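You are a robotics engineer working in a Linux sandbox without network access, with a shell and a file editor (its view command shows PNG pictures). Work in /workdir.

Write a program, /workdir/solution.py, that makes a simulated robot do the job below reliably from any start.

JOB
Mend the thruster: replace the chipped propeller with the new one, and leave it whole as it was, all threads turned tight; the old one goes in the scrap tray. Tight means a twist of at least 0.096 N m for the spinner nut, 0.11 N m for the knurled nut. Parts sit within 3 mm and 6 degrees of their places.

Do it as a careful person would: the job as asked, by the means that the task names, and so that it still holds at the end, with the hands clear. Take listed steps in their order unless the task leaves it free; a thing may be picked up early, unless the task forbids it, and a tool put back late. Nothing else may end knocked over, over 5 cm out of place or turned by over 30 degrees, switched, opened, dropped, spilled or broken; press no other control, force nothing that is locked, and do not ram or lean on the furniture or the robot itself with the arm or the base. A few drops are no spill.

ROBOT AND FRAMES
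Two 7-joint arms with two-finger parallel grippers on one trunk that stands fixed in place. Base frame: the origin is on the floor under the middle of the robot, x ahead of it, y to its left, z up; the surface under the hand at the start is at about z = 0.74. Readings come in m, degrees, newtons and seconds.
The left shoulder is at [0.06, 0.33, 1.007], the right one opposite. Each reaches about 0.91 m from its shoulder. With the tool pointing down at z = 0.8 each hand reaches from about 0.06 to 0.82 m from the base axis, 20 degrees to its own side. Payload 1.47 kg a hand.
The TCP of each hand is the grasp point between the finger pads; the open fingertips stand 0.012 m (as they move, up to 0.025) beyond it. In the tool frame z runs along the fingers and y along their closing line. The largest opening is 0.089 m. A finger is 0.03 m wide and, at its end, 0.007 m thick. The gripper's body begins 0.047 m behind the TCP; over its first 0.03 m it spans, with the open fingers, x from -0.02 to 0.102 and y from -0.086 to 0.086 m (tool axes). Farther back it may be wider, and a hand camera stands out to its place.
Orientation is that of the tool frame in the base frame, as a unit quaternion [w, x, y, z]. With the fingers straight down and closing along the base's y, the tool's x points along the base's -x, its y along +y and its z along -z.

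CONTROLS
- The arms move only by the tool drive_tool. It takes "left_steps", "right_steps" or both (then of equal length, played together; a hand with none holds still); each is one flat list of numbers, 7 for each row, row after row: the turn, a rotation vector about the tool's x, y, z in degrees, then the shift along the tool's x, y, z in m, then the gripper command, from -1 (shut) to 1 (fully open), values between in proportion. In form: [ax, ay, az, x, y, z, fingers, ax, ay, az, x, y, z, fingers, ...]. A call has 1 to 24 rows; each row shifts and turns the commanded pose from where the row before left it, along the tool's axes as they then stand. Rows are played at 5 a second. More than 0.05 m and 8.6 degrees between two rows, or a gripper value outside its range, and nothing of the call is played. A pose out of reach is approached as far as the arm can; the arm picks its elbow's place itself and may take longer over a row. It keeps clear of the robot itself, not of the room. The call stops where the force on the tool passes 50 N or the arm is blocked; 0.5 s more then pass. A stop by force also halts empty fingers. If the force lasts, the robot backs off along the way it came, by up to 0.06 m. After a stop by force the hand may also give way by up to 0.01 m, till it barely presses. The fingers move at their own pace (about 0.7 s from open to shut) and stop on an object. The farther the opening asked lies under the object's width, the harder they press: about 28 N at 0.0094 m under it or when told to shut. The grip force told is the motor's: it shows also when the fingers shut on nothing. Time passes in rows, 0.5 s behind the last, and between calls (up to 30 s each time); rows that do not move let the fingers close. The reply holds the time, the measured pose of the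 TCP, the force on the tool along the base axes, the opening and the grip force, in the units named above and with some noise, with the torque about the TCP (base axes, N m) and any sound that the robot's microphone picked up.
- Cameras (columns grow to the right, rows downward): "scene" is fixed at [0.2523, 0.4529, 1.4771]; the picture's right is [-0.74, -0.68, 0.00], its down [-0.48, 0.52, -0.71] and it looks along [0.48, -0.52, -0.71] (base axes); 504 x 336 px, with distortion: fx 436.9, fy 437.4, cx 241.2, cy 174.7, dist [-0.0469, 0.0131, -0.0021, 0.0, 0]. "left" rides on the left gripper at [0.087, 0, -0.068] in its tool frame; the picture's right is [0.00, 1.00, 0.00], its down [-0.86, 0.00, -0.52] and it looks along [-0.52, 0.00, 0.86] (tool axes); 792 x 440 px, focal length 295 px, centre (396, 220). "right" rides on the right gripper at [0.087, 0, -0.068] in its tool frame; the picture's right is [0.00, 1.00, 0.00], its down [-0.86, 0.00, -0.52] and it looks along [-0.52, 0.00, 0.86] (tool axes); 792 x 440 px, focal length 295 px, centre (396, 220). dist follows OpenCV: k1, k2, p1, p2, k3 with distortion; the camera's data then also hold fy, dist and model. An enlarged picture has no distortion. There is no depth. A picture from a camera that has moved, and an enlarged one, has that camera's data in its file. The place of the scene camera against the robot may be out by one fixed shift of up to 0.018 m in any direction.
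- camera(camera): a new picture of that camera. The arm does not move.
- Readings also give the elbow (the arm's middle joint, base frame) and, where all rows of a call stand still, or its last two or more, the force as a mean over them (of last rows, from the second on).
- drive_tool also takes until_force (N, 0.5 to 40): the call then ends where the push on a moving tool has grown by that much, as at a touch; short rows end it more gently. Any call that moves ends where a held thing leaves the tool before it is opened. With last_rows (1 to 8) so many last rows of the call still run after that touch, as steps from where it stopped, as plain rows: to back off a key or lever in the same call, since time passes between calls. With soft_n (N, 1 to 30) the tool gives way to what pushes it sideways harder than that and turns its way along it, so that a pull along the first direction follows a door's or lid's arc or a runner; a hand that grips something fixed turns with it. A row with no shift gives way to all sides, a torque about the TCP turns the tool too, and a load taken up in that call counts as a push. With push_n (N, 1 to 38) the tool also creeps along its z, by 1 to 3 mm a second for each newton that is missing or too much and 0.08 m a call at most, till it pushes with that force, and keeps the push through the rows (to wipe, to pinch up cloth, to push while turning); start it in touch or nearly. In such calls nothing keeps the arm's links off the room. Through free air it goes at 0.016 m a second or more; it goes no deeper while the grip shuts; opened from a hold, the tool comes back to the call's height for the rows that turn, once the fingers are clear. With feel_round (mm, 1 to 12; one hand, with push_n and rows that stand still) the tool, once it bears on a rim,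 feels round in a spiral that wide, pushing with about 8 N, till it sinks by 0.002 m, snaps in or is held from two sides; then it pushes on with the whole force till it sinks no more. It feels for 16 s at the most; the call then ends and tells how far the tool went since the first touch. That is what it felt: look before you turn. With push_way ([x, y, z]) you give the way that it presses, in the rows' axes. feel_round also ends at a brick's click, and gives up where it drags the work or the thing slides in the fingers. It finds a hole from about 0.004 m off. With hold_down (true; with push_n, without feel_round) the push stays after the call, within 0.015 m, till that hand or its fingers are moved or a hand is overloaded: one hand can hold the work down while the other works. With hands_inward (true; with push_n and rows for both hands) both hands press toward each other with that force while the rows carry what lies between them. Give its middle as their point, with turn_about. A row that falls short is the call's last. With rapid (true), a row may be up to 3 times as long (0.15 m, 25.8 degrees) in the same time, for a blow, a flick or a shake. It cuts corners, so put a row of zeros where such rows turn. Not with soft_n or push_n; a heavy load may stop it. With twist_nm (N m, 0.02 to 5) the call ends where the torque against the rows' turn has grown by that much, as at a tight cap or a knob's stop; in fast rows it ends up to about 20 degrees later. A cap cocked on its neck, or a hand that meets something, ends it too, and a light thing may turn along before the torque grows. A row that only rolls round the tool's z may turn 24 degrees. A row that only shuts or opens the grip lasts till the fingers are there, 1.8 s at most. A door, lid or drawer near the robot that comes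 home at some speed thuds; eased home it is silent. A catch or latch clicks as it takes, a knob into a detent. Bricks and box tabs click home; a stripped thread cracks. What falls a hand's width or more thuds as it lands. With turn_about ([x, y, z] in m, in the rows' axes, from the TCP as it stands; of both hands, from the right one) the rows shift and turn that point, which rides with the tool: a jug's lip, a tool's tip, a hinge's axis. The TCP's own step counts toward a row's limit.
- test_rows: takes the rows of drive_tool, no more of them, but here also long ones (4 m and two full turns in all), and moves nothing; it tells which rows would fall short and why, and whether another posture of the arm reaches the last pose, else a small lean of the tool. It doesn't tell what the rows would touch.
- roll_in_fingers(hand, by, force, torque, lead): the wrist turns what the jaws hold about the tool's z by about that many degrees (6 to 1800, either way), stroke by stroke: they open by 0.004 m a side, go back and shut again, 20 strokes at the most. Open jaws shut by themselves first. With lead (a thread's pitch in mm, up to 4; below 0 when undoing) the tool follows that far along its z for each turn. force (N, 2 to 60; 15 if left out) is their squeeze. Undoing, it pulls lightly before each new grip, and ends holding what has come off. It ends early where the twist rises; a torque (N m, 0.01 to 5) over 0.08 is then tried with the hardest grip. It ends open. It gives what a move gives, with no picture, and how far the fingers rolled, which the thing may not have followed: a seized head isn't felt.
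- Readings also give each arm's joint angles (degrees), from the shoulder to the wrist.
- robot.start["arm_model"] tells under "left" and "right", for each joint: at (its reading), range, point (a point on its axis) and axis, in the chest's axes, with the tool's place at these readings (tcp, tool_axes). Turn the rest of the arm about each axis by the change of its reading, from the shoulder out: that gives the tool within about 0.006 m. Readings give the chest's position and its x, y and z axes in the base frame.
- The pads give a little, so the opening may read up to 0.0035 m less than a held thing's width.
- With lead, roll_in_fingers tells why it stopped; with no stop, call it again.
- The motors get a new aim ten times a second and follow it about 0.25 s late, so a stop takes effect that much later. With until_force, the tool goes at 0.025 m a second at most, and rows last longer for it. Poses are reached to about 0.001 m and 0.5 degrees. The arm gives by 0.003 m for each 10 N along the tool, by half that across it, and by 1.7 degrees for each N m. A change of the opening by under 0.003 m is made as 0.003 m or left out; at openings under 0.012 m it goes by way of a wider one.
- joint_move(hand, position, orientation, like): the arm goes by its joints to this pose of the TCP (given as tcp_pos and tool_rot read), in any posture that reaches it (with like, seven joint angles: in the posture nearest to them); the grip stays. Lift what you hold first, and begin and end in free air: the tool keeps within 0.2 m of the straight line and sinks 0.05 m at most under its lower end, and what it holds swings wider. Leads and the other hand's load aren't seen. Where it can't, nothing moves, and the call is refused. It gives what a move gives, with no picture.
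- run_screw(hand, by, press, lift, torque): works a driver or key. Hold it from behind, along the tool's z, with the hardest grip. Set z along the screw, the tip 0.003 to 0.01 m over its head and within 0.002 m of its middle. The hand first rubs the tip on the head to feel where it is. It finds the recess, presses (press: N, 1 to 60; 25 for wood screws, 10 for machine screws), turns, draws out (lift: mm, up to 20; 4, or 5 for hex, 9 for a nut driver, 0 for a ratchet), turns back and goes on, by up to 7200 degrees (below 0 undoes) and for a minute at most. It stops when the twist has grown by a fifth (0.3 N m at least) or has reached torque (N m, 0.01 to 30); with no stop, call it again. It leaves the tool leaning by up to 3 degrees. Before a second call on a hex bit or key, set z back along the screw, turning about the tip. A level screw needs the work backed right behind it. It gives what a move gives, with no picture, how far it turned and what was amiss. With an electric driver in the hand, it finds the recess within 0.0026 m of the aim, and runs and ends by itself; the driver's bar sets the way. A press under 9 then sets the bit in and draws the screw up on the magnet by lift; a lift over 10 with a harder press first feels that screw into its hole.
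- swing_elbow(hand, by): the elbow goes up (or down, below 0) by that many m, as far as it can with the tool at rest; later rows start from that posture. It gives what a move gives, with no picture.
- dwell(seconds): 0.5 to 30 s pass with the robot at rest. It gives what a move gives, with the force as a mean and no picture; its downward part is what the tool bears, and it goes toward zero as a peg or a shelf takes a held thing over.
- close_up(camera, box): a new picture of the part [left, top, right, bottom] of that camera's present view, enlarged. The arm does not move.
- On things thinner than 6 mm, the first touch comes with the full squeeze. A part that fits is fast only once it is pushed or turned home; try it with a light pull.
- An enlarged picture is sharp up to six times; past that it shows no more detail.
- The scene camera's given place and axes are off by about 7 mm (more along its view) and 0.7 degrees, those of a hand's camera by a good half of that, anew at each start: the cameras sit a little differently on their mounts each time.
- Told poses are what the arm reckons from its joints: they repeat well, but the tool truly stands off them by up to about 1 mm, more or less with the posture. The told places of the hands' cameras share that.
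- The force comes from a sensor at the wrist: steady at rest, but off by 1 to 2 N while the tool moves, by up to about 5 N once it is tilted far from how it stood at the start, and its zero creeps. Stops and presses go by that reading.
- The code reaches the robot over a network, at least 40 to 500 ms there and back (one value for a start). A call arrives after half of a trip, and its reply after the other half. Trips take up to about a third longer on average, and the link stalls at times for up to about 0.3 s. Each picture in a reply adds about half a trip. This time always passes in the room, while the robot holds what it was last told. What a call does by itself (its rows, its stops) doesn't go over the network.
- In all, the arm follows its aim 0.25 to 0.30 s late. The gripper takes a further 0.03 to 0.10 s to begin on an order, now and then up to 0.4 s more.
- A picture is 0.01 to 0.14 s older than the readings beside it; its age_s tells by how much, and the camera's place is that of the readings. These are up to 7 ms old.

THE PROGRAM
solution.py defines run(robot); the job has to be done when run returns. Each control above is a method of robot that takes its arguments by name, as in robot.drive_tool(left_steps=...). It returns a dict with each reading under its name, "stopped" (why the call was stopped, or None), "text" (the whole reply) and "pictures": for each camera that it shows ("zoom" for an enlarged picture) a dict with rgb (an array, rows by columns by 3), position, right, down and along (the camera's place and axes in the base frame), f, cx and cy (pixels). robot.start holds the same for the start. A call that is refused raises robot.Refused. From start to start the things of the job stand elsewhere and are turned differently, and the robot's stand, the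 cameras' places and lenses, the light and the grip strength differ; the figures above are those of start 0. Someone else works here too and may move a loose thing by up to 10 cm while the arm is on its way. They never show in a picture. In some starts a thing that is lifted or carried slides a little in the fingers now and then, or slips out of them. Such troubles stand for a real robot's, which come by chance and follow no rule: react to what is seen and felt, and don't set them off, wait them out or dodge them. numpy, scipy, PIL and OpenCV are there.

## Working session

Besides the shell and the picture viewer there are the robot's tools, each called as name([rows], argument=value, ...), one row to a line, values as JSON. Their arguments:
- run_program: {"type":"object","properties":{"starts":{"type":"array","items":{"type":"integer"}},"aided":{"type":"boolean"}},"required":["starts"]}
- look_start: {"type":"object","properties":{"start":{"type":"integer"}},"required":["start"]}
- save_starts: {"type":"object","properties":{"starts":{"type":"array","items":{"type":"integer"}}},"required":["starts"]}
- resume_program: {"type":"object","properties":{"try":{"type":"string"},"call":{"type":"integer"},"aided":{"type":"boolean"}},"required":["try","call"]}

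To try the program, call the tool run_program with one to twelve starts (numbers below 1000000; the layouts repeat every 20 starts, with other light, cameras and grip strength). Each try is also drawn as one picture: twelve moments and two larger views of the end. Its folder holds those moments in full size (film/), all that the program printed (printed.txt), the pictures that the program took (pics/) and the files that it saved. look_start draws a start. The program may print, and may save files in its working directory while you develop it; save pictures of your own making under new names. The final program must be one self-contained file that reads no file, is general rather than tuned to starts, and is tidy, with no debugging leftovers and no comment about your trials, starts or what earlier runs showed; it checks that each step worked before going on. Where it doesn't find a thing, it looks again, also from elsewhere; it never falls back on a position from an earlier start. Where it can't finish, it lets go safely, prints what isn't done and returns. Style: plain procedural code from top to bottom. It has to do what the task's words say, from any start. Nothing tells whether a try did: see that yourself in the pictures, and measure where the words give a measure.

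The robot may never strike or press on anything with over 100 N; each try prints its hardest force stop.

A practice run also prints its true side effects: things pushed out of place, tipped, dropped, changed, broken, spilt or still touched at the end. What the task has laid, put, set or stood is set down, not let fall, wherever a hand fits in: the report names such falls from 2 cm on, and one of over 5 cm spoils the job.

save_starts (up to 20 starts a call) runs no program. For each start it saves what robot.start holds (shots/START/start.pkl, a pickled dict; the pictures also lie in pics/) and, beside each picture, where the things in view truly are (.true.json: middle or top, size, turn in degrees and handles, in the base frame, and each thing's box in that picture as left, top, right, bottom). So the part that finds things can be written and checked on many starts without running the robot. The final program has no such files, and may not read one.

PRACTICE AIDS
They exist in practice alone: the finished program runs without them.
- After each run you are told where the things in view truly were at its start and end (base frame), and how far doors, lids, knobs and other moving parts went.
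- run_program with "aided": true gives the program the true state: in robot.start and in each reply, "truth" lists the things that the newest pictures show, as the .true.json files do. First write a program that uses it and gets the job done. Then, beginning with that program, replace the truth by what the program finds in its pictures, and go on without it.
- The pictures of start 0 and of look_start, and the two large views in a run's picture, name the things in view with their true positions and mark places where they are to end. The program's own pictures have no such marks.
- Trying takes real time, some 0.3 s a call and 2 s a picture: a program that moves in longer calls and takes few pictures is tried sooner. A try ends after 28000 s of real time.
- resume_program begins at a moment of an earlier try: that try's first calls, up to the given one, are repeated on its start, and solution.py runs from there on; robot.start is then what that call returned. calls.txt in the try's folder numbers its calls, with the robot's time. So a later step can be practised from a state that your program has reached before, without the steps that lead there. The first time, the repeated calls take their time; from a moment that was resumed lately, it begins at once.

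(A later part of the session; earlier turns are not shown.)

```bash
    propeller = part_shape([(7.4, 0), (7.4, 25.4), (6.7, 26)], [(7.4, 0.3, 0), (7.4, 25.4, 0), (3.3, 25, 0)],
                           [blade], 4.5, 90)
    on_blades = [(0, 0), (180, 0), (122, 36), (134, 81), (68, 54), (34, 63)]
    return [
        *(part("knurled nut", knurled, "dark", [(0, 0), (180, 0), (90, 0)], 0.022, 0.0285, 0.087, stud, 0.0008)
          for stud in (0, 1)),
        part("nozzle", nozzle, "orange", [(0, 0), (180, 0), (90, 0), (90, 24), (90, -24)], 0.058, 0.04, 0.05),
        part("spinner nut", spinner, "plain", [(0, 0), (90, 0)], 0.020, 0.0265, 0.082, pitch=0.001),
        part("chipped propeller", propeller, "olive", on_blades, 0.0148, 0.04, 0.056),
        part("new propeller", propeller, "brass", on_blades, 0.0148, 0.04, 0.056)]


def depth_of(shape, axes):
    """How far a part that is turned like this reaches below its middle."""
    return max(-((shape.points - [0, 0, shape.height / 2]) @ axes[2]).min(), shape.height / 2 * abs(axes[2, 2]))


def outline(shape''')
s=s.replace("# ---------------------------------------------------------------- the parts' shapes","# ---------------------------------------------------------------- the parts and their edges")
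s+='''

def edge_field(part, view, point, step):
    """For each pixel, how clearly an edge of the part's colour runs there (the length of a
    complex number) and which way (half its angle)."""
    scale = pixels_per_metre(view, point)
    slope = gradients(view, max(0.8, step / 4 * scale))
    coloured = ring_mean(colour_masks(view.rgb)[part.colour], 0, max(1.5, 0.001 * scale)) > 0.15
    field = coloured * (slope ** 2).sum(-1) / ((np.abs(slope) ** 2).sum(-1) + 0.02 ** 2)
    field = cv2.GaussianBlur(np.dstack([field.real, field.imag]), (0, 0), step / 2 * scale)
    return np.pad(field[..., 0] + 1j * field[..., 1], ((0, 1), (0, 1)))


def edge_match(shape, pose, view, field, shifts):
    """How well a part's edges suit a picture, for each shift of its pose."""
    points, normals = outline(shape, pose, view)
    if len(points) < 15:
        return np.zeros(len(shifts))
    some = np.linspace(0, len(points) - 1, 80).astype(int)
    q = ((points[some] - view.eye) @ view.axes).astype(np.float32) + (shifts @ view.axes).astype(np.float32)[:, None]
    x, y = (np.clip(view.f * q[..., k] / q[..., 2] + view.centre[k] + 0.5, -1, field.shape[1 - k] - 1).astype(int)
            for k in (0, 1))
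    return (field[y, x] @ normals[some].conj() ** 2).real / len(some)


def best_matches(shape, poses, shifts, views, fields):
    """For each pose, its best score and the pose at the shift that gives it."""
    found = []
    for middle, axes in poses:
        score = sum(edge_match(shape, (middle, axes), view, field, shifts) for view, field in zip(views, fields))
        found.append((score.max() / len(views), (middle + shifts[score.argmax()], axes)))
    return sorted(found, key=lambda item: -item[0])


def shift_grid(xs, ys, zs):
    return np.stack(np.meshgrid(xs, ys, zs), -1).reshape(-1, 3)


def resting_poses(part, xy):
    poses = []
    for tilt, own_turn in part.rests:
        yaws = range(0, 360, 15) if tilt % 180 else range(0, part.shape.period or 1, 6)
        for yaw in yaws:
            axes = turn("z", yaw) @ turn("y", tilt) @ turn("z", own_turn)
            poses.append((at(xy, depth_of(part.shape, axes)), axes))
    return poses
'''
open(p,'w').write(s)
EOF
cat > src/f_table.py <<'EOF'


# ---------------------------------------------------------------- the table and the tray

def map_grid(height=0.0):
    return level_grid(S.centre, MAP_HALF, MAP_STEP, height)


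def map_cell(points):
    """Row and column on the map."""
    return (np.asarray(points)[..., :2] - S.centre + MAP_HALF) / MAP_STEP


def bare_table(view):
    """Where a picture shows nothing but the table's own plain surface."""
    grid = map_grid()
    shade = np.log(sample(view, grid) + 10)
    smooth = cv2.GaussianBlur(shade, (0, 0), 0.7)
    even = np.linalg.norm(np.gradient(smooth, axis=(0, 1)), axis=0).max(-1) < 0.045
    patches, count = ndimage.label(even & in_sight(view, grid, 0.004))
    close = np.bincount(patches[apart(grid, S.centre) < 0.2], minlength=count + 1)[1:]
    bare = np.zeros(patches.shape, bool)
    if count:
        own = np.median(shade[patches == close.argmax() + 1], axis=0)
        for patch in np.flatnonzero(np.bincount(patches.ravel())[1:] * MAP_STEP ** 2 > 0.004) + 1:
            unlike = np.median(shade[patches == patch], axis=0) - own
            if abs(unlike.mean()) < 0.3 and np.ptp(unlike) < 0.1:
                bare |= patches == patch
    return bare


def tray_in(views):
    """The tray's middle and yaw, or None."""
    grid = map_grid(TRAY_RIM - 0.006)
    red, seen = np.zeros((2, *grid.shape[:2]))
    for view in views:
        sight = in_sight(view, grid)
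        red, seen = red + (colour_masks(sample(view, grid))["red"] & sight), seen + sight
    solid = ring_mean(ring_mean(red > 0.6 * seen, 0, 0.02 / MAP_STEP) > 0.9, 0, 0.02 / MAP_STEP) > 0.01
    found = []
    for contour in cv2.findContours(solid.astype(np.uint8), cv2.RETR_EXTERNAL, cv2.CHAIN_APPROX_NONE)[0]:
        middle, size, yaw = cv2.minAreaRect(np.ascontiguousarray(contour[:, 0, ::-1]))
        if 0.075 < min(size) * MAP_STEP and max(size) * MAP_STEP < 0.135:
            xy = grid[0, 0, :2] + np.array(middle) * MAP_STEP
            found.append((xy, yaw if size[0] < size[1] else yaw + 90))
    return min(found, key=lambda item: apart(item[0], S.centre), default=None)


def survey(hand, xy=None):
    """Note where the table is free, and where the tray stands."""
    views = look_round(hand, S.centre if xy is None else xy, 0.33)
    free = np.any([bare_table(view) for view in views], axis=0)
    S.free = ndimage.binary_closing(free, iterations=1)
    S.tray = tray_in(views)


def inside_box(points, xy, yaw, size, margin=0.0):
    return (np.abs((np.asarray(points)[..., :2] - xy) @ turn("z", yaw)[:2, :2]) < np.array(size) / 2 + margin).all(-1)


def relief(without=None):
    """A map of how high things stand. What is not known is taken to rise steeply from its rim."""
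    grid = map_grid()
    taken = ~S.free
    for part in S.parts:
        if part.pose is not None:
            taken &= apart(grid, part.pose[0]) > part.shape.reach + 0.008
    heights = taken * np.minimum(0.005 + 1.5 * MAP_STEP * ndimage.distance_transform_edt(taken), CLEAR + 0.04)
    heights[inside_box(grid, S.centre, S.heading, PLATE, 0.012)] = 0
    heights[inside_box(grid, S.centre, S.heading, PLATE)] = PLATE_TOP
    if S.tray:
        heights[inside_box(grid, *S.tray, TRAY, 0.003)] = TRAY_RIM
        heights[inside_box(grid, *S.tray, TRAY, -0.009)] = TRAY_FLOOR
    heights[inside_box(grid, S.centre, S.heading, (0.024, 2 * STUD_SPACING + 0.024))] = NUT_TOP
    heights[apart(grid, S.centre) < 0.03] = NUT_TOP
    for part in S.parts:
        if part is not without and part.seen:
            under = apart(grid, part.pose[0]) < part.shape.reach
            heights[under] = np.maximum(heights[under], part.pose[0][2] - S.table + part.shape.height / 2)
    return heights


def crowding(heights, place, axes, opening):
    """How much of the hand would be in or next to other things."""
    tip, half = tip_length(opening), opening / 2
    layers = [(-0.015, 0.015, half, half + 0.008, tip), (-0.015, 0.015, half, half + 0.018, 0.005),
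              (-0.02, 0.02, 0, min(half + 0.05, 0.086), -0.025), (-0.025, 0.025, 0, 0.086, -0.047),
              (0.03, 0.102, 0, 0.05, -0.047), (-0.05, 0.11, 0, 0.08, -0.09), (-0.06, 0.06, 0, 0.06, -0.16)]
    points = np.concatenate([shift_grid(np.linspace(x0, x1, 5), np.linspace(y0, y1, 5) * side, [z])
                             for x0, x1, y0, y1, z in layers for side in (-1, 1)]) @ axes.T + place
    under = ndimage.map_coordinates(heights, map_cell(points).T, order=1, mode="nearest")
    return np.maximum(under - (points[:, 2] - S.table), 0).sum()


def roomiest(hand, part, opening, choices):
    """Sort grips (place, yaw, lean) by the room that the hand has, then by ease."""
    run = np.hypot(*np.mgrid[-6:7, -6:7]) * MAP_STEP
    heights = ndimage.grey_dilation(relief(part), structure=-6 * np.maximum(run - MAP_STEP, 0))
    costs = []
    for place, yaw, lean in choices:
        strain = max(abs(yaw - middle_yaw(hand, place)) - WRIST_RANGE, 0)
        costs.append(crowding(heights, place, tool_axes(yaw, lean), opening)
                     + 0.02 * strain + 2e-5 * abs(yaw - S.aim[hand].yaw))
    return [choices[k] for k in np.argsort(costs)]


def free_spot(hands, radius, without=None):
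    """Where a thing of this radius can stand with room round it, near the thruster."""
    grid = map_grid()
    room = ndimage.distance_transform_edt(S.free & ~inside_box(grid, S.centre, S.heading, PLATE, 0.025)) * MAP_STEP
    for part in S.parts:
        if part is not without and part.pose is not None:
            room = np.minimum(room, apart(grid, part.pose[0]) - part.shape.reach)
    score = np.minimum(room - radius, 0.045) - 0.08 * apart(grid, S.centre) - 0.05 * (grid[..., 0] - S.centre[0])
    for hand in hands:
        score -= np.maximum(np.abs(apart(grid, SHOULDER[hand]) - 0.47) - 0.17, 0)
    best = np.unravel_index(score.argmax(), score.shape)
    if room[best] < radius + 0.005:
        raise Unfinished("there is no room on the table")
    return grid[best][:2]


def touch_table(hand):
    """Find the table's height with the fingertips."""
    spot = free_spot([hand], 0.03)
    grips = [(at(spot, 0.025), middle_yaw(hand, spot) + wrist, 0) for wrist in range(-120, 121, 30)]
    _, yaw, _ = roomiest(hand, None, 0.03, grips)[0]
    go_over(hand, spot, CLEAR, yaw, 0.03)
    move(hand, at(spot, 0.06), speed=0.025, until_force=3)
    if not move(hand, at(spot, -0.01), speed=0.012, until_force=3):
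        raise Unfinished("the table was not felt")
    settle(hand)
    S.table = tool_pose(hand)[0][2] - tip_length(0.03)
    rise(hand, CLEAR)


def find_thruster():
    """Find the thruster, the table's height and how both cameras sit."""
    for hand, spot in (("right", [0.44, -0.03]), ("left", [0.42, 0.15]), ("right", [0.42, -0.2]), ("left", [0.55, 0.05])):
        go_over(hand, spot, 0.34, easy_yaw(hand, spot), FULL_OPENING)
        for S.centre, S.heading in thruster_candidates(take_picture(hand))[:2]:
            hands = sorted(SIDE, key=lambda name: -apart(S.centre, SHOULDER[name]))
            if not reaches(hands[0], S.centre):
                continue
            survey(hands[0])
            touch_table(hands[0])
            if all(calibrate(name, S.centre, S.heading) or calibrate(name, S.centre, S.heading) for name in hands):
                S.centre, S.heading = S.shaft[hands[1]], S.yaw[hands[1]]
                survey(hands[1])
                return
    raise Unfinished("the thruster was not found")


def find_tray(hand):
    for shift in ([0, 0], [-0.08, -0.14], [-0.08, 0.14]):
        survey(hand, S.centre + shift)
        if S.tray:
            return
    raise Unfinished("the scrap tray was not found")
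EOF
cat > src/g_finding.py <<'EOF'


# ---------------------------------------------------------------- finding loose parts

def seat_of(part, hand):
    """Where a part belongs on the thruster, as this arm reckons it."""
    xy = S.shaft[hand] if part.stud is None else S.studs[hand][part.stud]
    yaw = S.yaw[hand] + (45 if part.shape.period == 90 else 0)
    return at(xy, part.seat + part.shape.height / 2), turn("z", yaw)


def is_another(part, pose):
    return any(other is not part and other.seen and np.linalg.norm(other.pose[0] - pose[0]) < 0.009
               and other.colour in (part.colour, "dark", "plain") for other in S.parts)


def likely_places(part, views, xy):
    """Where, within about 0.1 m of a place, the pictures seem to show a part."""
    fields = [edge_field(part, view, at(xy, 0), 0.0025) for view in views]
    run = np.arange(-0.02, 0.02, 0.002)
    shifts, found = shift_grid(run, run, [0, PLATE_TOP]), []
    for tile in level_grid(xy, 0.08, 0.04, 0).reshape(-1, 3):
        grid = level_grid(tile, 0.03, 0.002, 0.012)
        busy = [np.abs(field[tuple(np.clip(project(view, grid)[..., ::-1], -1, np.array(field.shape) - 1).astype(int).T)])
                for view, field in zip(views, fields)]
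        if np.median(np.mean(np.array(busy) > 0.2, axis=(1, 2))) > 0.02:
            found.append(best_matches(part.shape, resting_poses(part, tile), shifts, views, fields)[0])
    places = []
    for score, pose in sorted(found, key=lambda item: -item[0]):
        if score > 0.13 and not is_another(part, pose) and all(apart(pose[0], place) > 0.02 for place in places):
            places.append(pose[0])
    return places


def inspect(part, hand, xy, floors=(0, TRAY_FLOOR, PLATE_TOP)):
    """Look closely for a part at a place, from three sides; note its pose if it is there."""
    height = np.mean(floors) + part.shape.height / 2
    views = look_round(hand, xy, max(CLEAR, height + 0.07), height, part.shape.reach + 0.028)
    fields = [edge_field(part, view, at(xy, height), 0.0015) for view in views]
    run = np.arange(-0.018, 0.0181, 0.0015)
    poses = [(middle + [0, 0, floors[0]], axes) for middle, axes in resting_poses(part, xy)]
    matches = best_matches(part.shape, poses, shift_grid(run, run, np.array(floors) - floors[0]), views, fields)
    best, tried = (0, None), []
    for score, pose in matches:
        tilt = round(tilt_of(pose[1]))
        if tried.count(tilt) < 2 and score > max(0.1, 0.6 * matches[0][0]):
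            tried.append(tilt)
            pose, _ = fit_pose(part.shape, pose, views, np.eye(3), [0.003, 0.003, 0.002, 6, 6, 10])
            shares = [fit_pose(part.shape, pose, [view], view.axes, [5e-4, 5e-4, 1e-4, 0.1, 0.1, 0.1])[1] for view in views]
            best = max(best, (np.average(sorted(shares), weights=[1, 3, 3]), pose), key=lambda item: item[0])
    if best[0] < 0.5 or is_another(part, best[1]):
        return False
    part.pose, part.seen = best[1], True
    return True


def find(part, goal):
    """Look for a part where it was last, then farther and farther round."""
    part.seen = False
    last = S.centre if part.pose is None else part.pose[0][:2]
    if part.pose is not None:
        hand = hand_for(last, goal)
        seat = seat_of(part, hand)[0]
        if apart(last, seat) < 0.02 and inspect(part, hand, seat[:2], part.seat + np.array([0, 0.003, 0.006])):
            return
        if inspect(part, hand, last):
            return
    around = shift_grid([-0.15, 0, 0.15], [-0.3, -0.15, 0, 0.15, 0.3], [0])[:, :2] + S.centre
    refuted = []
    for station in [last, *sorted(around, key=lambda xy: apart(xy, last))]:
        views = look_round(hand_for(station, station), station, 0.25, 0.01, 0.115)
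        for place in likely_places(part, views, station)[:3]:
            if sum(apart(place, other) < 0.012 for other in refuted) < 2:
                if inspect(part, hand_for(place, goal), place[:2]):
                    return
                refuted.append(place)
    raise Unfinished(f"the {part.name} was not found")


def look_in_hand():
    """See how the held part sits between the fingers."""
    held = S.held
    shape = held.part.shape
    view = take_picture(held.hand, pose_in_hand(held)[0], shape.reach + 0.012)
    middle, axes = pose_in_hand(held)
    tool_place, tool = view.tool
    run = np.arange(-0.012, 0.0121, 0.001)
    poses = [(middle, tool @ turn("y", pitch) @ held.axes) for pitch in (0, -8, 8, -16, 16, -28, 28)]
    matches = best_matches(shape, poses, shift_grid(run, [0], run) @ tool.T, [view],
                           [edge_field(held.part, view, middle, 0.001)])
    fits = [fit_pose(shape, pose, [view], tool, [0.003, 0.0005, 0.003, 0.3, 3, 5])
            for pose in [(middle, axes)] + [pose for _, pose in matches[:3]]]
    (middle, axes), share = max(fits, key=lambda fit: fit[1] + 0.03 * (fit is fits[0]))
    if share > 0.4:
        held.middle, held.axes = (middle - tool_place) @ tool, tool.T @ axes
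    return share > 0.4
EOF
cat > src/h_handling.py <<'EOF'


# ---------------------------------------------------------------- picking up and setting down

def opening_for(part):
    return part.width + (0.016 if part.width > 0.04 else 0.012)


def grip_choices(part, hand):
    """The ways (place, yaw, lean) to take a part across its axis."""
    shape, (middle, axes) = part.shape, part.pose
    tilt, centre_yaw = tilt_of(axes), middle_yaw(hand, middle)
    toward = np.degrees(np.arctan2(axes[1, 2], axes[0, 2]))
    if tilt < 20 or tilt > 160:
        yaws = np.arange(-135, 136, 15) + centre_yaw
        if shape.period == 180:
            yaws = [nearest_turn(yaw_of(axes) + quarter, centre_yaw) for quarter in (-90, 90)]
        axis = axes[:, 2] * np.sign(axes[2, 2]) if 5 < tilt < 175 else np.array([0, 0, 1.0])
        place = middle + axis * (part.grip - shape.height / 2)
        return [(place, yaw, np.degrees(np.arctan2(axis @ turn("z", yaw)[:, 0], axis[2]))) for yaw in yaws]
    place = middle + [0, 0, tip_length(part.width) + 0.002 - depth_of(shape, axes)]
    return [(place, nearest_turn(toward + half, centre_yaw), 0) for half in (0, 180)]


def grasp(part, hand, place, yaw, lean):
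    """Close the fingers on a part that has been seen; tells whether they hold it."""
    above = place - tool_axes(yaw, lean)[:, 2] * 0.04
    go_over(hand, above, max(CLEAR, above[2] - S.table), yaw, opening_for(part))
    blocked = move(hand, above, yaw, lean, speed=0.025, until_force=4)
    if not blocked:
        settle(hand)
        move(hand, place, yaw, lean, speed=0.02, until_force=4)
    if not blocked and np.linalg.norm(tool_pose(hand)[0] - place) < 0.004:
        set_fingers(hand, 0)
        if abs(opening_of(hand) - part.width) < 0.004:
            tool_place, tool = tool_pose(hand)
            S.held = SimpleNamespace(part=part, hand=hand, middle=(part.pose[0] - tool_place) @ tool * [1, 0, 1],
                                     axes=tool.T @ part.pose[1])
            return True
        set_fingers(hand, opening_for(part))
    rise(hand, CLEAR, speed=0.1)
    return False


def release():
    held, S.held = S.held, None
    held.part.pose, held.part.seen = pose_in_hand(held), True
    set_fingers(held.hand, opening_for(held.part))
    note_drift(held.hand)


def lift():
    """Raise the held part clear of everything; a part that is still fast is let go."""
    hand = S.held.hand
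    if rise(hand, S.aim[hand].place[2] - S.table + 0.02, speed=0.025, until_force=7):
        release()
        return False
    rise(hand, CLEAR - 0.03 + S.held.part.grip, speed=0.08)
    return True


def upright_lean(held):
    """The tool's lean at which the held part stands upright."""
    return np.degrees(np.arctan2(held.axes[0, 2], -held.axes[2, 2]))


def move_held(xy, height, yaw, lean, **how):
    """Bring the held part over a place, with its lowest point at that height."""
    held = S.held
    depth = depth_of(held.part.shape, tool_axes(yaw, lean) @ held.axes)
    return move(held.hand, at(xy, height + depth), yaw, lean, held.middle, **how)


def height_of_held():
    middle, axes = pose_in_hand(S.held)
    return middle[2] - S.table - depth_of(S.held.part.shape, axes)


def set_down(xy, floor=0.0, tilt=0, yaws=None):
    """Stand the held part on a level place; tells whether it got down to there."""
    held, hand = S.held, S.held.hand
    lean = upright_lean(held) + tilt
    yaws = np.arange(-135, 136, 15) + middle_yaw(hand, xy) if yaws is None else yaws
    middle = at(xy, floor + held.part.shape.height / 2)
    choices = [(middle - tool_axes(yaw, lean) @ held.middle, yaw, lean) for yaw in yaws]
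    _, yaw, _ = roomiest(hand, held.part, opening_for(held.part), choices)[0]
    move_held(xy, CLEAR - 0.03, yaw, lean, speed=0.12)
    if not move_held(xy, floor + 0.015, yaw, lean, speed=0.025, until_force=4):
        look_in_hand()
        lean = float(np.clip(upright_lean(held) + tilt, *LEAN_RANGE))
        move_held(xy, floor - 0.006, yaw, lean, speed=0.012, until_force=3)
    down = height_of_held() < floor + 0.007
    if down:
        release()
        move(hand, S.aim[hand].place - S.aim[hand].axes[:, 2] * 0.03, lean=lean, speed=0.06)
    rise(hand, CLEAR - 0.03 + held.part.grip, speed=0.1)
    return down


def park(goal):
    """Stand the held part on a free place from which it can be taken to its goal."""
    held = S.held
    for _ in range(4):
        spot = free_spot({held.hand, hand_for(goal, goal)}, held.part.shape.reach, held.part)
        if set_down(spot):
            return
        S.free &= apart(map_grid(), spot) > 0.03
    raise Unfinished(f"the {held.part.name} could not be set down")


def fetch(part, goal):
    """Get a part upright into a hand that reaches the goal, and lift it."""
    misses = 0
    while misses < 8:
        if not part.seen:
            find(part, goal)
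        hand = hand_for(part.pose[0], goal)
        if tilt_of(part.pose[1]) > 20:
            raise Unfinished(f"the {part.name} has fallen over")
        choices = roomiest(hand, part, opening_for(part), grip_choices(part, hand))
        if grasp(part, hand, *choices[(misses // 2 * 3) % len(choices)]) and lift():
            if reaches(hand, goal):
                return
            park(goal)
        part.seen = False
        misses += 1
    raise Unfinished(f"the {part.name} could not be picked up")


def put_on():
    """Slide the held part over its stud or the shaft; tells whether it went on."""
    held, hand, part = S.held, S.held.hand, S.held.part
    seat, seat_axes = seat_of(part, hand)
    top = SHAFT_TOP if part.stud is None else STUD_TOP
    yaw = middle_yaw(hand, seat) + (WRIST_RANGE - 45 if part.pitch else 0)
    for nudge in ((0, 0), (0, 0), (1, 0), (-1, 0), (0, 1), (0, -1), (1.5, 1.5), (-1.5, -1.5), (1.5, -1.5), (-1.5, 1.5)):
        for height in (None, top + 0.004):
            lean = upright_lean(held)
            if part.shape.period:
                own_yaw = yaw_of(tool_axes(0, lean) @ held.axes)
                yaw = nearest_turn(yaw_of(seat_axes) - own_yaw, yaw, part.shape.period)
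            xy = seat[:2] + turn("z", yaw)[:2, :2] @ nudge * 0.0011
            move_held(xy, height or max(height_of_held(), top + 0.006), yaw, lean, speed=0.12)
            if height is None:
                look_in_hand()
                if abs(upright_lean(held)) > 12 or abs(held.middle[0]) > 0.01:
                    return False
        settle(hand)
        move_held(xy, top + 0.003, yaw, lean)
        move_held(xy, part.seat - 0.003, yaw, lean, speed=0.012, until_force=6)
        if height_of_held() < part.seat + (0.009 if part.pitch else 0.002):
            return True
        move(hand, S.aim[hand].place + [0, 0, top + 0.006 - height_of_held()], lean=lean, speed=0.03)
    return False
EOF
cat > src/i_threads.py <<'EOF'


# ---------------------------------------------------------------- threads

def regrip(nut, hand, height, yaw):
    """Open, roll round the nut and close on it again; height is that of its underside."""
    set_fingers(hand, opening_for(nut))
    note_drift(hand)
    move(hand, at(seat_of(nut, hand)[0], height + nut.grip), yaw)
    set_fingers(hand, 0)
    return abs(opening_of(hand) - nut.width) < 0.004


def unscrew(nut, hand):
    """Turn a nut off its thread and lift it."""
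    xy = seat_of(nut, hand)[0][:2]
    middle, height, free = middle_yaw(hand, xy), nut.seat, nut.seat + 6 * nut.pitch
    go_over(hand, xy, CLEAR, middle - WRIST_RANGE, opening_for(nut))
    settle(hand)
    move(hand, at(xy, height + nut.grip), speed=0.025, until_force=4)
    for stroke in range(1, 16):
        if not regrip(nut, hand, height, middle - WRIST_RANGE):
            break
        move(hand, at(xy, height + nut.grip + nut.pitch * WRIST_RANGE / 180), middle + WRIST_RANGE)
        height = min(height + nut.pitch * WRIST_RANGE / 180, free)
        if stroke >= 9:
            tool_place, tool = tool_pose(hand)
            S.held = SimpleNamespace(part=nut, hand=hand, middle=np.array([0, 0, nut.grip - nut.shape.height / 2]),
                                     axes=np.diag([-1.0, 1.0, -1.0]))
            if lift():
                return
    raise Unfinished(f"the {nut.name} did not come off")


def tighten(nut, hand):
    """Turn a seated nut on, a little at a time; returns the greatest twist felt."""
    regrip(nut, hand, nut.seat, middle_yaw(hand, S.aim[hand].place) + 90)
    twists = []
    for _ in range(28):
        move(hand, yaw=S.aim[hand].yaw - 3)
        twists = sorted([*twists, S.reading[hand + "_moment"][2]])
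        if len(twists) > 1 and twists[-2] >= TIGHT:
            break
    return twists[-2]


def screw_down():
    """Screw the held nut, which rests on its thread, down tight; tells whether that worked."""
    held, hand, nut = S.held, S.held.hand, S.held.part
    xy = seat_of(nut, hand)[0][:2]
    middle, height = middle_yaw(hand, xy), min(height_of_held(), nut.seat + 6 * nut.pitch)
    move_held(xy, height - nut.pitch / 2, middle - 90, S.aim[hand].lean, twist_nm=0.1)
    release()
    turned, tight = 180, False
    while turned < 9 * 360 and not tight:
        if not regrip(nut, hand, max(height - nut.pitch * turned / 360, nut.seat), middle + WRIST_RANGE):
            break
        sunk = S.aim[hand].place - [0, 0, nut.pitch * WRIST_RANGE / 180]
        seated = move(hand, sunk, middle - WRIST_RANGE, twist_nm=0.08)
        turned += middle + WRIST_RANGE - S.aim[hand].yaw
        if seated or turned > 7.5 * 360:
            tight = tighten(nut, hand) > 0.75 * TIGHT
            turned += 90
    set_fingers(hand, opening_for(nut))
    rise(hand, CLEAR, speed=0.1)
    return tight
EOF
cat > src/j_job.py <<'EOF'


# ---------------------------------------------------------------- the job

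def take_off(part):
    """Take a part off the thruster and stand it on the table."""
    goal = part.pose[0]
    for attempt in range(8):
        try:
            if part.pitch and attempt == 0:
                unscrew(part, hand_for(goal, goal))
            else:
                fetch(part, goal)
            park(goal)
            return
        except Slipped:
            pass
    raise Unfinished(f"the {part.name} keeps slipping out")


def scrap(part):
    """Stand a part in the scrap tray."""
    for _ in range(8):
        try:
            find_tray(hand_for(S.centre, S.tray[0] if S.tray else S.centre))
            fetch(part, S.tray[0])
            if not set_down(S.tray[0], TRAY_FLOOR):
                park(S.tray[0])
                part.seen = False
                continue
            find_tray(hand_for(S.centre, S.tray[0]))
            find(part, S.tray[0])
            if inside_box(part.pose[0], *S.tray, TRAY, -0.012):
                return
        except Slipped:
            pass
    raise Unfinished(f"the {part.name} is not in the tray")


def is_seated(part):
    hand = hand_for(seat_of(part, "right")[0], S.centre)
    seat = seat_of(part, hand)[0]
    return (inspect(part, hand, seat[:2], part.seat + np.array([0, 0.003, 0.006]))
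            and np.linalg.norm(part.pose[0] - seat) < 0.0025 and tilt_of(part.pose[1]) < 6)


def fit(part):
    """Put a part in its place on the thruster; a nut is turned tight."""
    goal = seat_of(part, "right")[0]
    for _ in range(8):
        try:
            part.seen = False
            fetch(part, goal)
            hand = S.held.hand
            if not put_on():
                rise(hand, CLEAR - 0.03 + part.grip, speed=0.05)
                park(goal)
            elif part.pitch:
                if screw_down():
                    is_seated(part)
                    return
            else:
                release()
                rise(hand, CLEAR, speed=0.06)
                if is_seated(part):
                    return
        except Slipped:
            pass
    raise Unfinished(f"the {part.name} is not in its place")


def let_go():
    """Set down whatever is held and take both hands away."""
    try:
        if S.held:
            park(S.centre)
    except (Slipped, Unfinished):
        S.held = None
    for hand in SIDE:
        if S.fingers[hand] < -0.99:
            set_fingers(hand, opening_of(hand) + 0.012)
        stand_aside(hand)


def run(robot):
    S.robot, S.reading, S.table, S.held, S.tray = robot, robot.start, TABLE_GUESS, None, None
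    S.aim, S.shaft, S.studs, S.yaw = {}, {}, {}, {}
    S.fingers = {hand: finger_command(opening_of(hand)) for hand in SIDE}
    S.mount = {hand: np.zeros(6) for hand in SIDE}
    for hand in SIDE:
        adopt_reading(hand)
    S.parts = list_parts()
    nut_a, nut_b, nozzle, spinner, old, new = S.parts
    steps = [(take_off, nut_a), (take_off, nut_b), (take_off, nozzle), (take_off, spinner), (scrap, old),
             (fit, new), (fit, spinner), (fit, nozzle), (fit, nut_a), (fit, nut_b)]
    try:
        find_thruster()
        for part in (nut_a, nut_b, nozzle, spinner, old):
            part.pose, part.seen = seat_of(part, hand_for(S.centre, S.centre)), True
        while steps:
            step, part = steps[0]
            step(part)
            steps.pop(0)
        print("The thruster is mended.")
    except (Unfinished, robot.Refused) as reason:
        print(f"Stopped: {reason}. Not done:",
              ", ".join(f"{step.__name__.replace('_', ' ')} the {part.name}" for step, part in steps))
    let_go()
EOF
cat > dev/tail_common.py <<'EOF'


# ================================================================ dev only
import pickle, time, sys, traceback
np.set_printoptions(suppress=True, precision=1, linewidth=250)
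LOG = []
DEV = SimpleNamespace(truth=[], tag='', log=open('log.txt', 'w'), t=0, depth=0)
def dlog(*a): print(*a, file=DEV.log, flush=True)
class Proxy:
    def __init__(self, robot): self.r = robot; self.start = robot.start; self.Refused = robot.Refused; self.n = 0
    def __getattr__(self, name):
        def f(**k):
            self.n += 1
            r = getattr(self.r, name)(**k)
            if name in ('camera', 'close_up'): DEV.truth = r.get('truth') or []
            elif name not in ('dwell', 'test_rows'):
                h = k.get('hand') or ('left' if 'left_steps' in k else 'right')
                w, x, y, z = r[h + '_tool_rot']; A = Rotation.from_quat([x, y, z, w]).as_matrix()
                extra = ' | '.join(l for l in r['text'].split('\n') if not l.startswith(('left_', 'right_', 'chest', 'time_s', 'right joints', 'left joints')))
                dlog('      #%d %6.1f %s %s n%d' % (self.n, r['time_s'], name[:5], h[0], len(k.get(h + '_steps', [])) // 7), np.round(np.array(r[h + '_tcp_pos']) * 1000, 1), 'y%.1f l%.1f r%.1f' % (np.degrees(np.arctan2(-A[0, 1], A[1, 1])), np.degrees(np.arctan2(A[2, 0], -A[2, 2])), np.degrees(A[2, 1])),
                     'F', r[h + '_ft_force'], 'Mz', r[h + '_moment'][2], 'w', r[h + '_gripper_width'], r[h + '_gripper_force'], 'q', np.round(r[h + '_joint angles']).astype(int), extra[:150].replace('stopped in row', 'STOP').replace('the force on the tool changed by as much as asked', 'touch'))
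            if 'time_s' in r: DEV.t = r['time_s']
            return r
        return f
_take = take_picture
def take_picture(hand, point=None, radius=0.03):
    v = _take(hand, point, radius)
    d = {k: x for k, x in vars(v).items()}
    fr = sys._getframe(1)
    if fr.f_code.co_name == 'look_round': fr = fr.f_back
    part = fr.f_locals.get('part') or (S.held.part if S.held else None)
    d.update(rgb=cv2.imencode('.png', v.rgb.astype(np.uint8))[1], truth=DEV.truth, hand=hand, tag=DEV.tag, caller=fr.f_code.co_name, t=DEV.t, point=point, table=S.table, mount=S.mount[hand], shaft=dict(S.shaft), n=len(LOG),
             part=part and [p is part for p in S.parts].index(True), floors=fr.f_locals.get('floors'), centre_xy=getattr(S, 'centre', None), heading=getattr(S, 'heading', None), held=S.held and (S.held.middle, S.held.axes))
    LOG.append(0)
    with open('views.pkl', 'ab') as f: pickle.dump(d, f)
    dlog('      pic', d['n'], d['caller'])
    return v
def truth_of(part, near):
    word = {'nozzle': 'nozzle'}.get(part.name, part.name)
    T = [t for t in DEV.truth if word in t['name'] and 'centre' in t and 'goal' not in t['name']]
    return min(T, key=lambda t: np.linalg.norm(np.array(t['centre']) - near), default=None)
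def versus(part, pose):
    t = truth_of(part, pose[0])
    s = 'at %s tilt %.1f yaw %.1f' % (pose[0] * 1000, tilt_of(pose[1]), yaw_of(pose[1]))
    return s + (' | err %s true tilt %s yaw %s' % ((pose[0] - t['centre']) * 1000, t['tilt'], t['yaw']) if t else ' | no truth')
def brief(x):
    if isinstance(x, SimpleNamespace): return getattr(x, 'name', 'ns')
    if isinstance(x, np.ndarray): return str(x * 1000) if x.ndim == 1 else 'M'
    if isinstance(x, (list, tuple)): return '[' + ','.join(brief(y) for y in x[:4]) + ']'
    if isinstance(x, float): return '%.4g' % x
    return str(x)
def traced(name):
    f = globals()[name]
    def g(*a, **k):
        pad = '  ' * DEV.depth; dlog('>%s%s(%s) t=%.0f' % (pad, name, ', '.join(map(brief, a)), DEV.t)); DEV.depth += 1; t0 = time.process_time()
        try: r = f(*a, **k)
        except Exception as e:
            dlog('<%s%s RAISED %r' % (pad, name, e)); raise
        finally: DEV.depth -= 1
        more = ''
        if name == 'inspect':
            more = ' share %.2f ' % DEV.best[0] + (versus(a[0], DEV.best[1]) if DEV.best[1] else '') + ('' if r else ' TRUE %s' % (truth_of(a[0], at(a[2], 0)),))
        if name == 'look_in_hand': more = ' share %.2f mid %s lean %.1f ' % (DEV.best, S.held.middle * 1000, upright_lean(S.held)) + versus(S.held.part, pose_in_hand(S.held))
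        if name == 'calibrate' and r: more = ' mount %s shaft %s yaw %.2f' % (S.mount[a[0]] * 1000, S.shaft[a[0]] * 1000, S.yaw[a[0]])
        if name == 'touch_table': more = ' %.4f' % S.table
        if name == 'survey': more = ' tray %s' % brief(S.tray); cv2.imwrite('free%d.png' % len(LOG), S.free.astype(np.uint8) * 255)
        if name in ('set_down', 'put_on') and S.held: more = ' height %.1f' % (height_of_held() * 1000)
        dlog('<%s%s -> %s%s cpu %.1f' % (pad, name, brief(r), more, time.process_time() - t0))
        return r
    g.__name__ = name; globals()[name] = g
def _spy(frame, event, arg):
    if event == 'call' and frame.f_code.co_name in ('inspect', 'look_in_hand'):
        frame.f_trace_lines = False
        def done(fr, ev, arg):
            if ev == 'return': DEV.best = fr.f_locals.get('best', fr.f_locals.get('share'))
            return done
        return done
for _n in 'thruster_candidates calibrate survey touch_table likely_places inspect find look_in_hand grasp lift set_down park fetch put_on unscrew tighten screw_down take_off scrap is_seated fit let_go free_spot stand_up'.split():
    if _n in globals(): traced(_n)
_run = run
def run(robot):
    sys.settrace(_spy)
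    try: _run(Proxy(robot))
    except Exception: dlog(traceback.format_exc()); print(traceback.format_exc()[-600:])
    finally: sys.settrace(None)
EOF
: > dev/tail_none.py; ./build.sh dev/tail_none.py; cat > /tmp/t1.py <<'EOF'
exec(open('/workdir/dev/lib.py').read())
import time,logs
V=load('runs/008_start0'); S.parts=list_parts()
for k,idx in ((0,[22,23,24]),(3,[44,45,46]),(2,[35,36,37]),(5,[55,56,58]),(4,[49,50,51]),(3,[22,23,24]),(0,[44,45,46]),(5,[49,50,51]),(4,[55,56,58])):
    part=S.parts[k]; look_round=lambda *a:[V[i] for i in idx]; t0=time.time()
    for p in S.parts: p.seen=False; p.pose=None
    r=inspect(part,'right',V[idx[0]].point[:2]+[.005,-.004],*([(0.056,0.059,0.062)] if idx[0]==49 else []))
    print(part.name,idx,r,r and (part.pose[0]*1000,tilt_of(part.pose[1]),yaw_of(part.pose[1])),time.time()-t0)
S.centre=np.array([.535,.03]); S.heading=0
ims=[]
vs=[V[0],V[17],V[54]]
for s in (1,2,5,9,10,11,13,16,3,6):
    e=[e for e in logs.load(f'runs/007_start{s}/log.pkl') if e['tag']=='over'][0]; c=e['cam']
    eye,axes=camera_pose((e['p'],e['R']),np.zeros(6))
    vs.append(SimpleNamespace(rgb=c['rgb'].astype(np.float32),f=c['f'],centre=np.array([c['cx'],c['cy']]),eye=eye,axes=axes,tool=(e['p'],e['R']),opening=e['w'],truth=e['truth']))
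for v in vs:
    c=thruster_candidates(v); t=tr(v,'chipped') or tr(v,'nozzle'); S.centre=np.array(t['centre'][:2]); T=tr(v,'scrap tray')
    print(c[:2],t['centre'],tray_in([v]),T['centre'],T['yaw'])
    im=sample(v,map_grid()); b=bare_table(v); im[b]=im[b]*[.5,1.3,.5]; ims.append(im[::-1,::-1])
sheet(ims,5,'/tmp/a.png',1.1)
EOF
python3 /tmp/t1.py | sed 's/np.float64//g'
```

```text
knurled nut [22, 23, 24] True (array([396.41,   9.2 , 750.47]), (0.41622839704513), (0.0011807935953565376)) 1.1068737506866455
spinner nut [44, 45, 46] True (array([ 396.14, -100.93,  753.61]), (1.4927735523709718), (-0.007868541323933604)) 0.7645070552825928
nozzle [35, 36, 37] True (array([395.97, 148.5 , 758.5 ]), (0.24524458171045707), (0.13098169718776792)) 2.5583739280700684
new propeller [55, 56, 58] True (array([664.04, 130.85, 753.89]), (0.7751062804401345), (48.18770902155003)) 2.7162363529205322
chipped propeller [49, 50, 51] True (array([535.29,  29.38, 810.09]), (0.7387425659777159), (43.44955189469236)) 2.372035026550293
spinner nut [22, 23, 24] True (array([396.09,   9.35, 757.67]), (2.331965072001494), (0.016981075384783505)) 0.7963347434997559
knurled nut [44, 45, 46] False False 1.2034456729888916
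new propeller [49, 50, 51] False False 1.9097411632537842
chipped propeller [55, 56, 58] True (array([664.04, 130.85, 753.89]), (0.7751062804401345), (48.18770902155003)) 2.710681915283203
[(array([0.53, 0.03]), (0.21287075390649368))] [0.535, 0.03, 0.809] (array([ 0.55, -0.09]), 90.0) [0.547, -0.093, 0.755] -176.0
[(array([0.53, 0.03]), (-0.5283826931750517))] [0.535, 0.03, 0.809] (array([ 0.55, -0.09]), 93.01278734207153) [0.547, -0.093, 0.755] -176.0
[] [0.535, 0.03, 0.809] (array([ 0.55, -0.09]), 93.1798300743103) [0.547, -0.093, 0.755] -176.0
[(array([ 0.53, -0.12]), (-0.6072347839432023))] [0.535, -0.12, 0.809] (array([ 0.55, -0.29]), 180.0) [0.555, -0.29, 0.755] -90.0
[(array([ 0.49, -0.07]), (0.2739629567317095))] [0.485, -0.07, 0.809] (array([ 0.48, -0.2 ]), 104.03624439239502) [0.482, -0.203, 0.755] 14.0
[(array([0.53, 0.03]), (0.003838035801324214))] [0.535, 0.03, 0.809] (array([ 0.5 , -0.11]), 116.56505012512207) [0.501, -0.11, 0.755] -154.0
[(array([ 0.48, -0.02]), (-3.1244296145329975))] [0.485, -0.02, 0.809] (array([ 0.52, -0.15]), 116.56505012512207) [0.529, -0.146, 0.755] -153.0
[(array([ 0.59, -0.02]), (-1.7032113075821962))] [0.585, -0.02, 0.809] (array([ 0.65, -0.14]), 104.03624439239502) [0.649, -0.142, 0.755] 16.0
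[(array([0.49, 0.08]), (-0.3799623707788173))] [0.485, 0.08, 0.809] (array([ 0.51, -0.09]), 180.0) [0.505, -0.09, 0.755] -90.0
[(array([0.48, 0.02]), (0.30136502447795904))] [0.485, 0.03, 0.809] (array([ 0.39, -0.07]), 110.5560474395752) [0.394, -0.058, 0.755] -159.0
[(array([ 0.53, -0.07]), (-0.03599720874483311))] [0.535, -0.07, 0.809] (array([ 0.49, -0.19]), 56.30992889404297) [0.487, -0.189, 0.755] 149.0
[(array([ 0.48, -0.02]), (-0.3840810718797821))] [0.485, -0.02, 0.809] (array([ 0.47, -0.14]), 84.2894058227539) [0.476, -0.142, 0.755] -6.0
[(array([0.48, 0.08]), (-0.2907317756626375))] [0.485, 0.08, 0.809] (array([ 0.5 , -0.09]), 180.0) [0.505, -0.09, 0.755] -90.0
```

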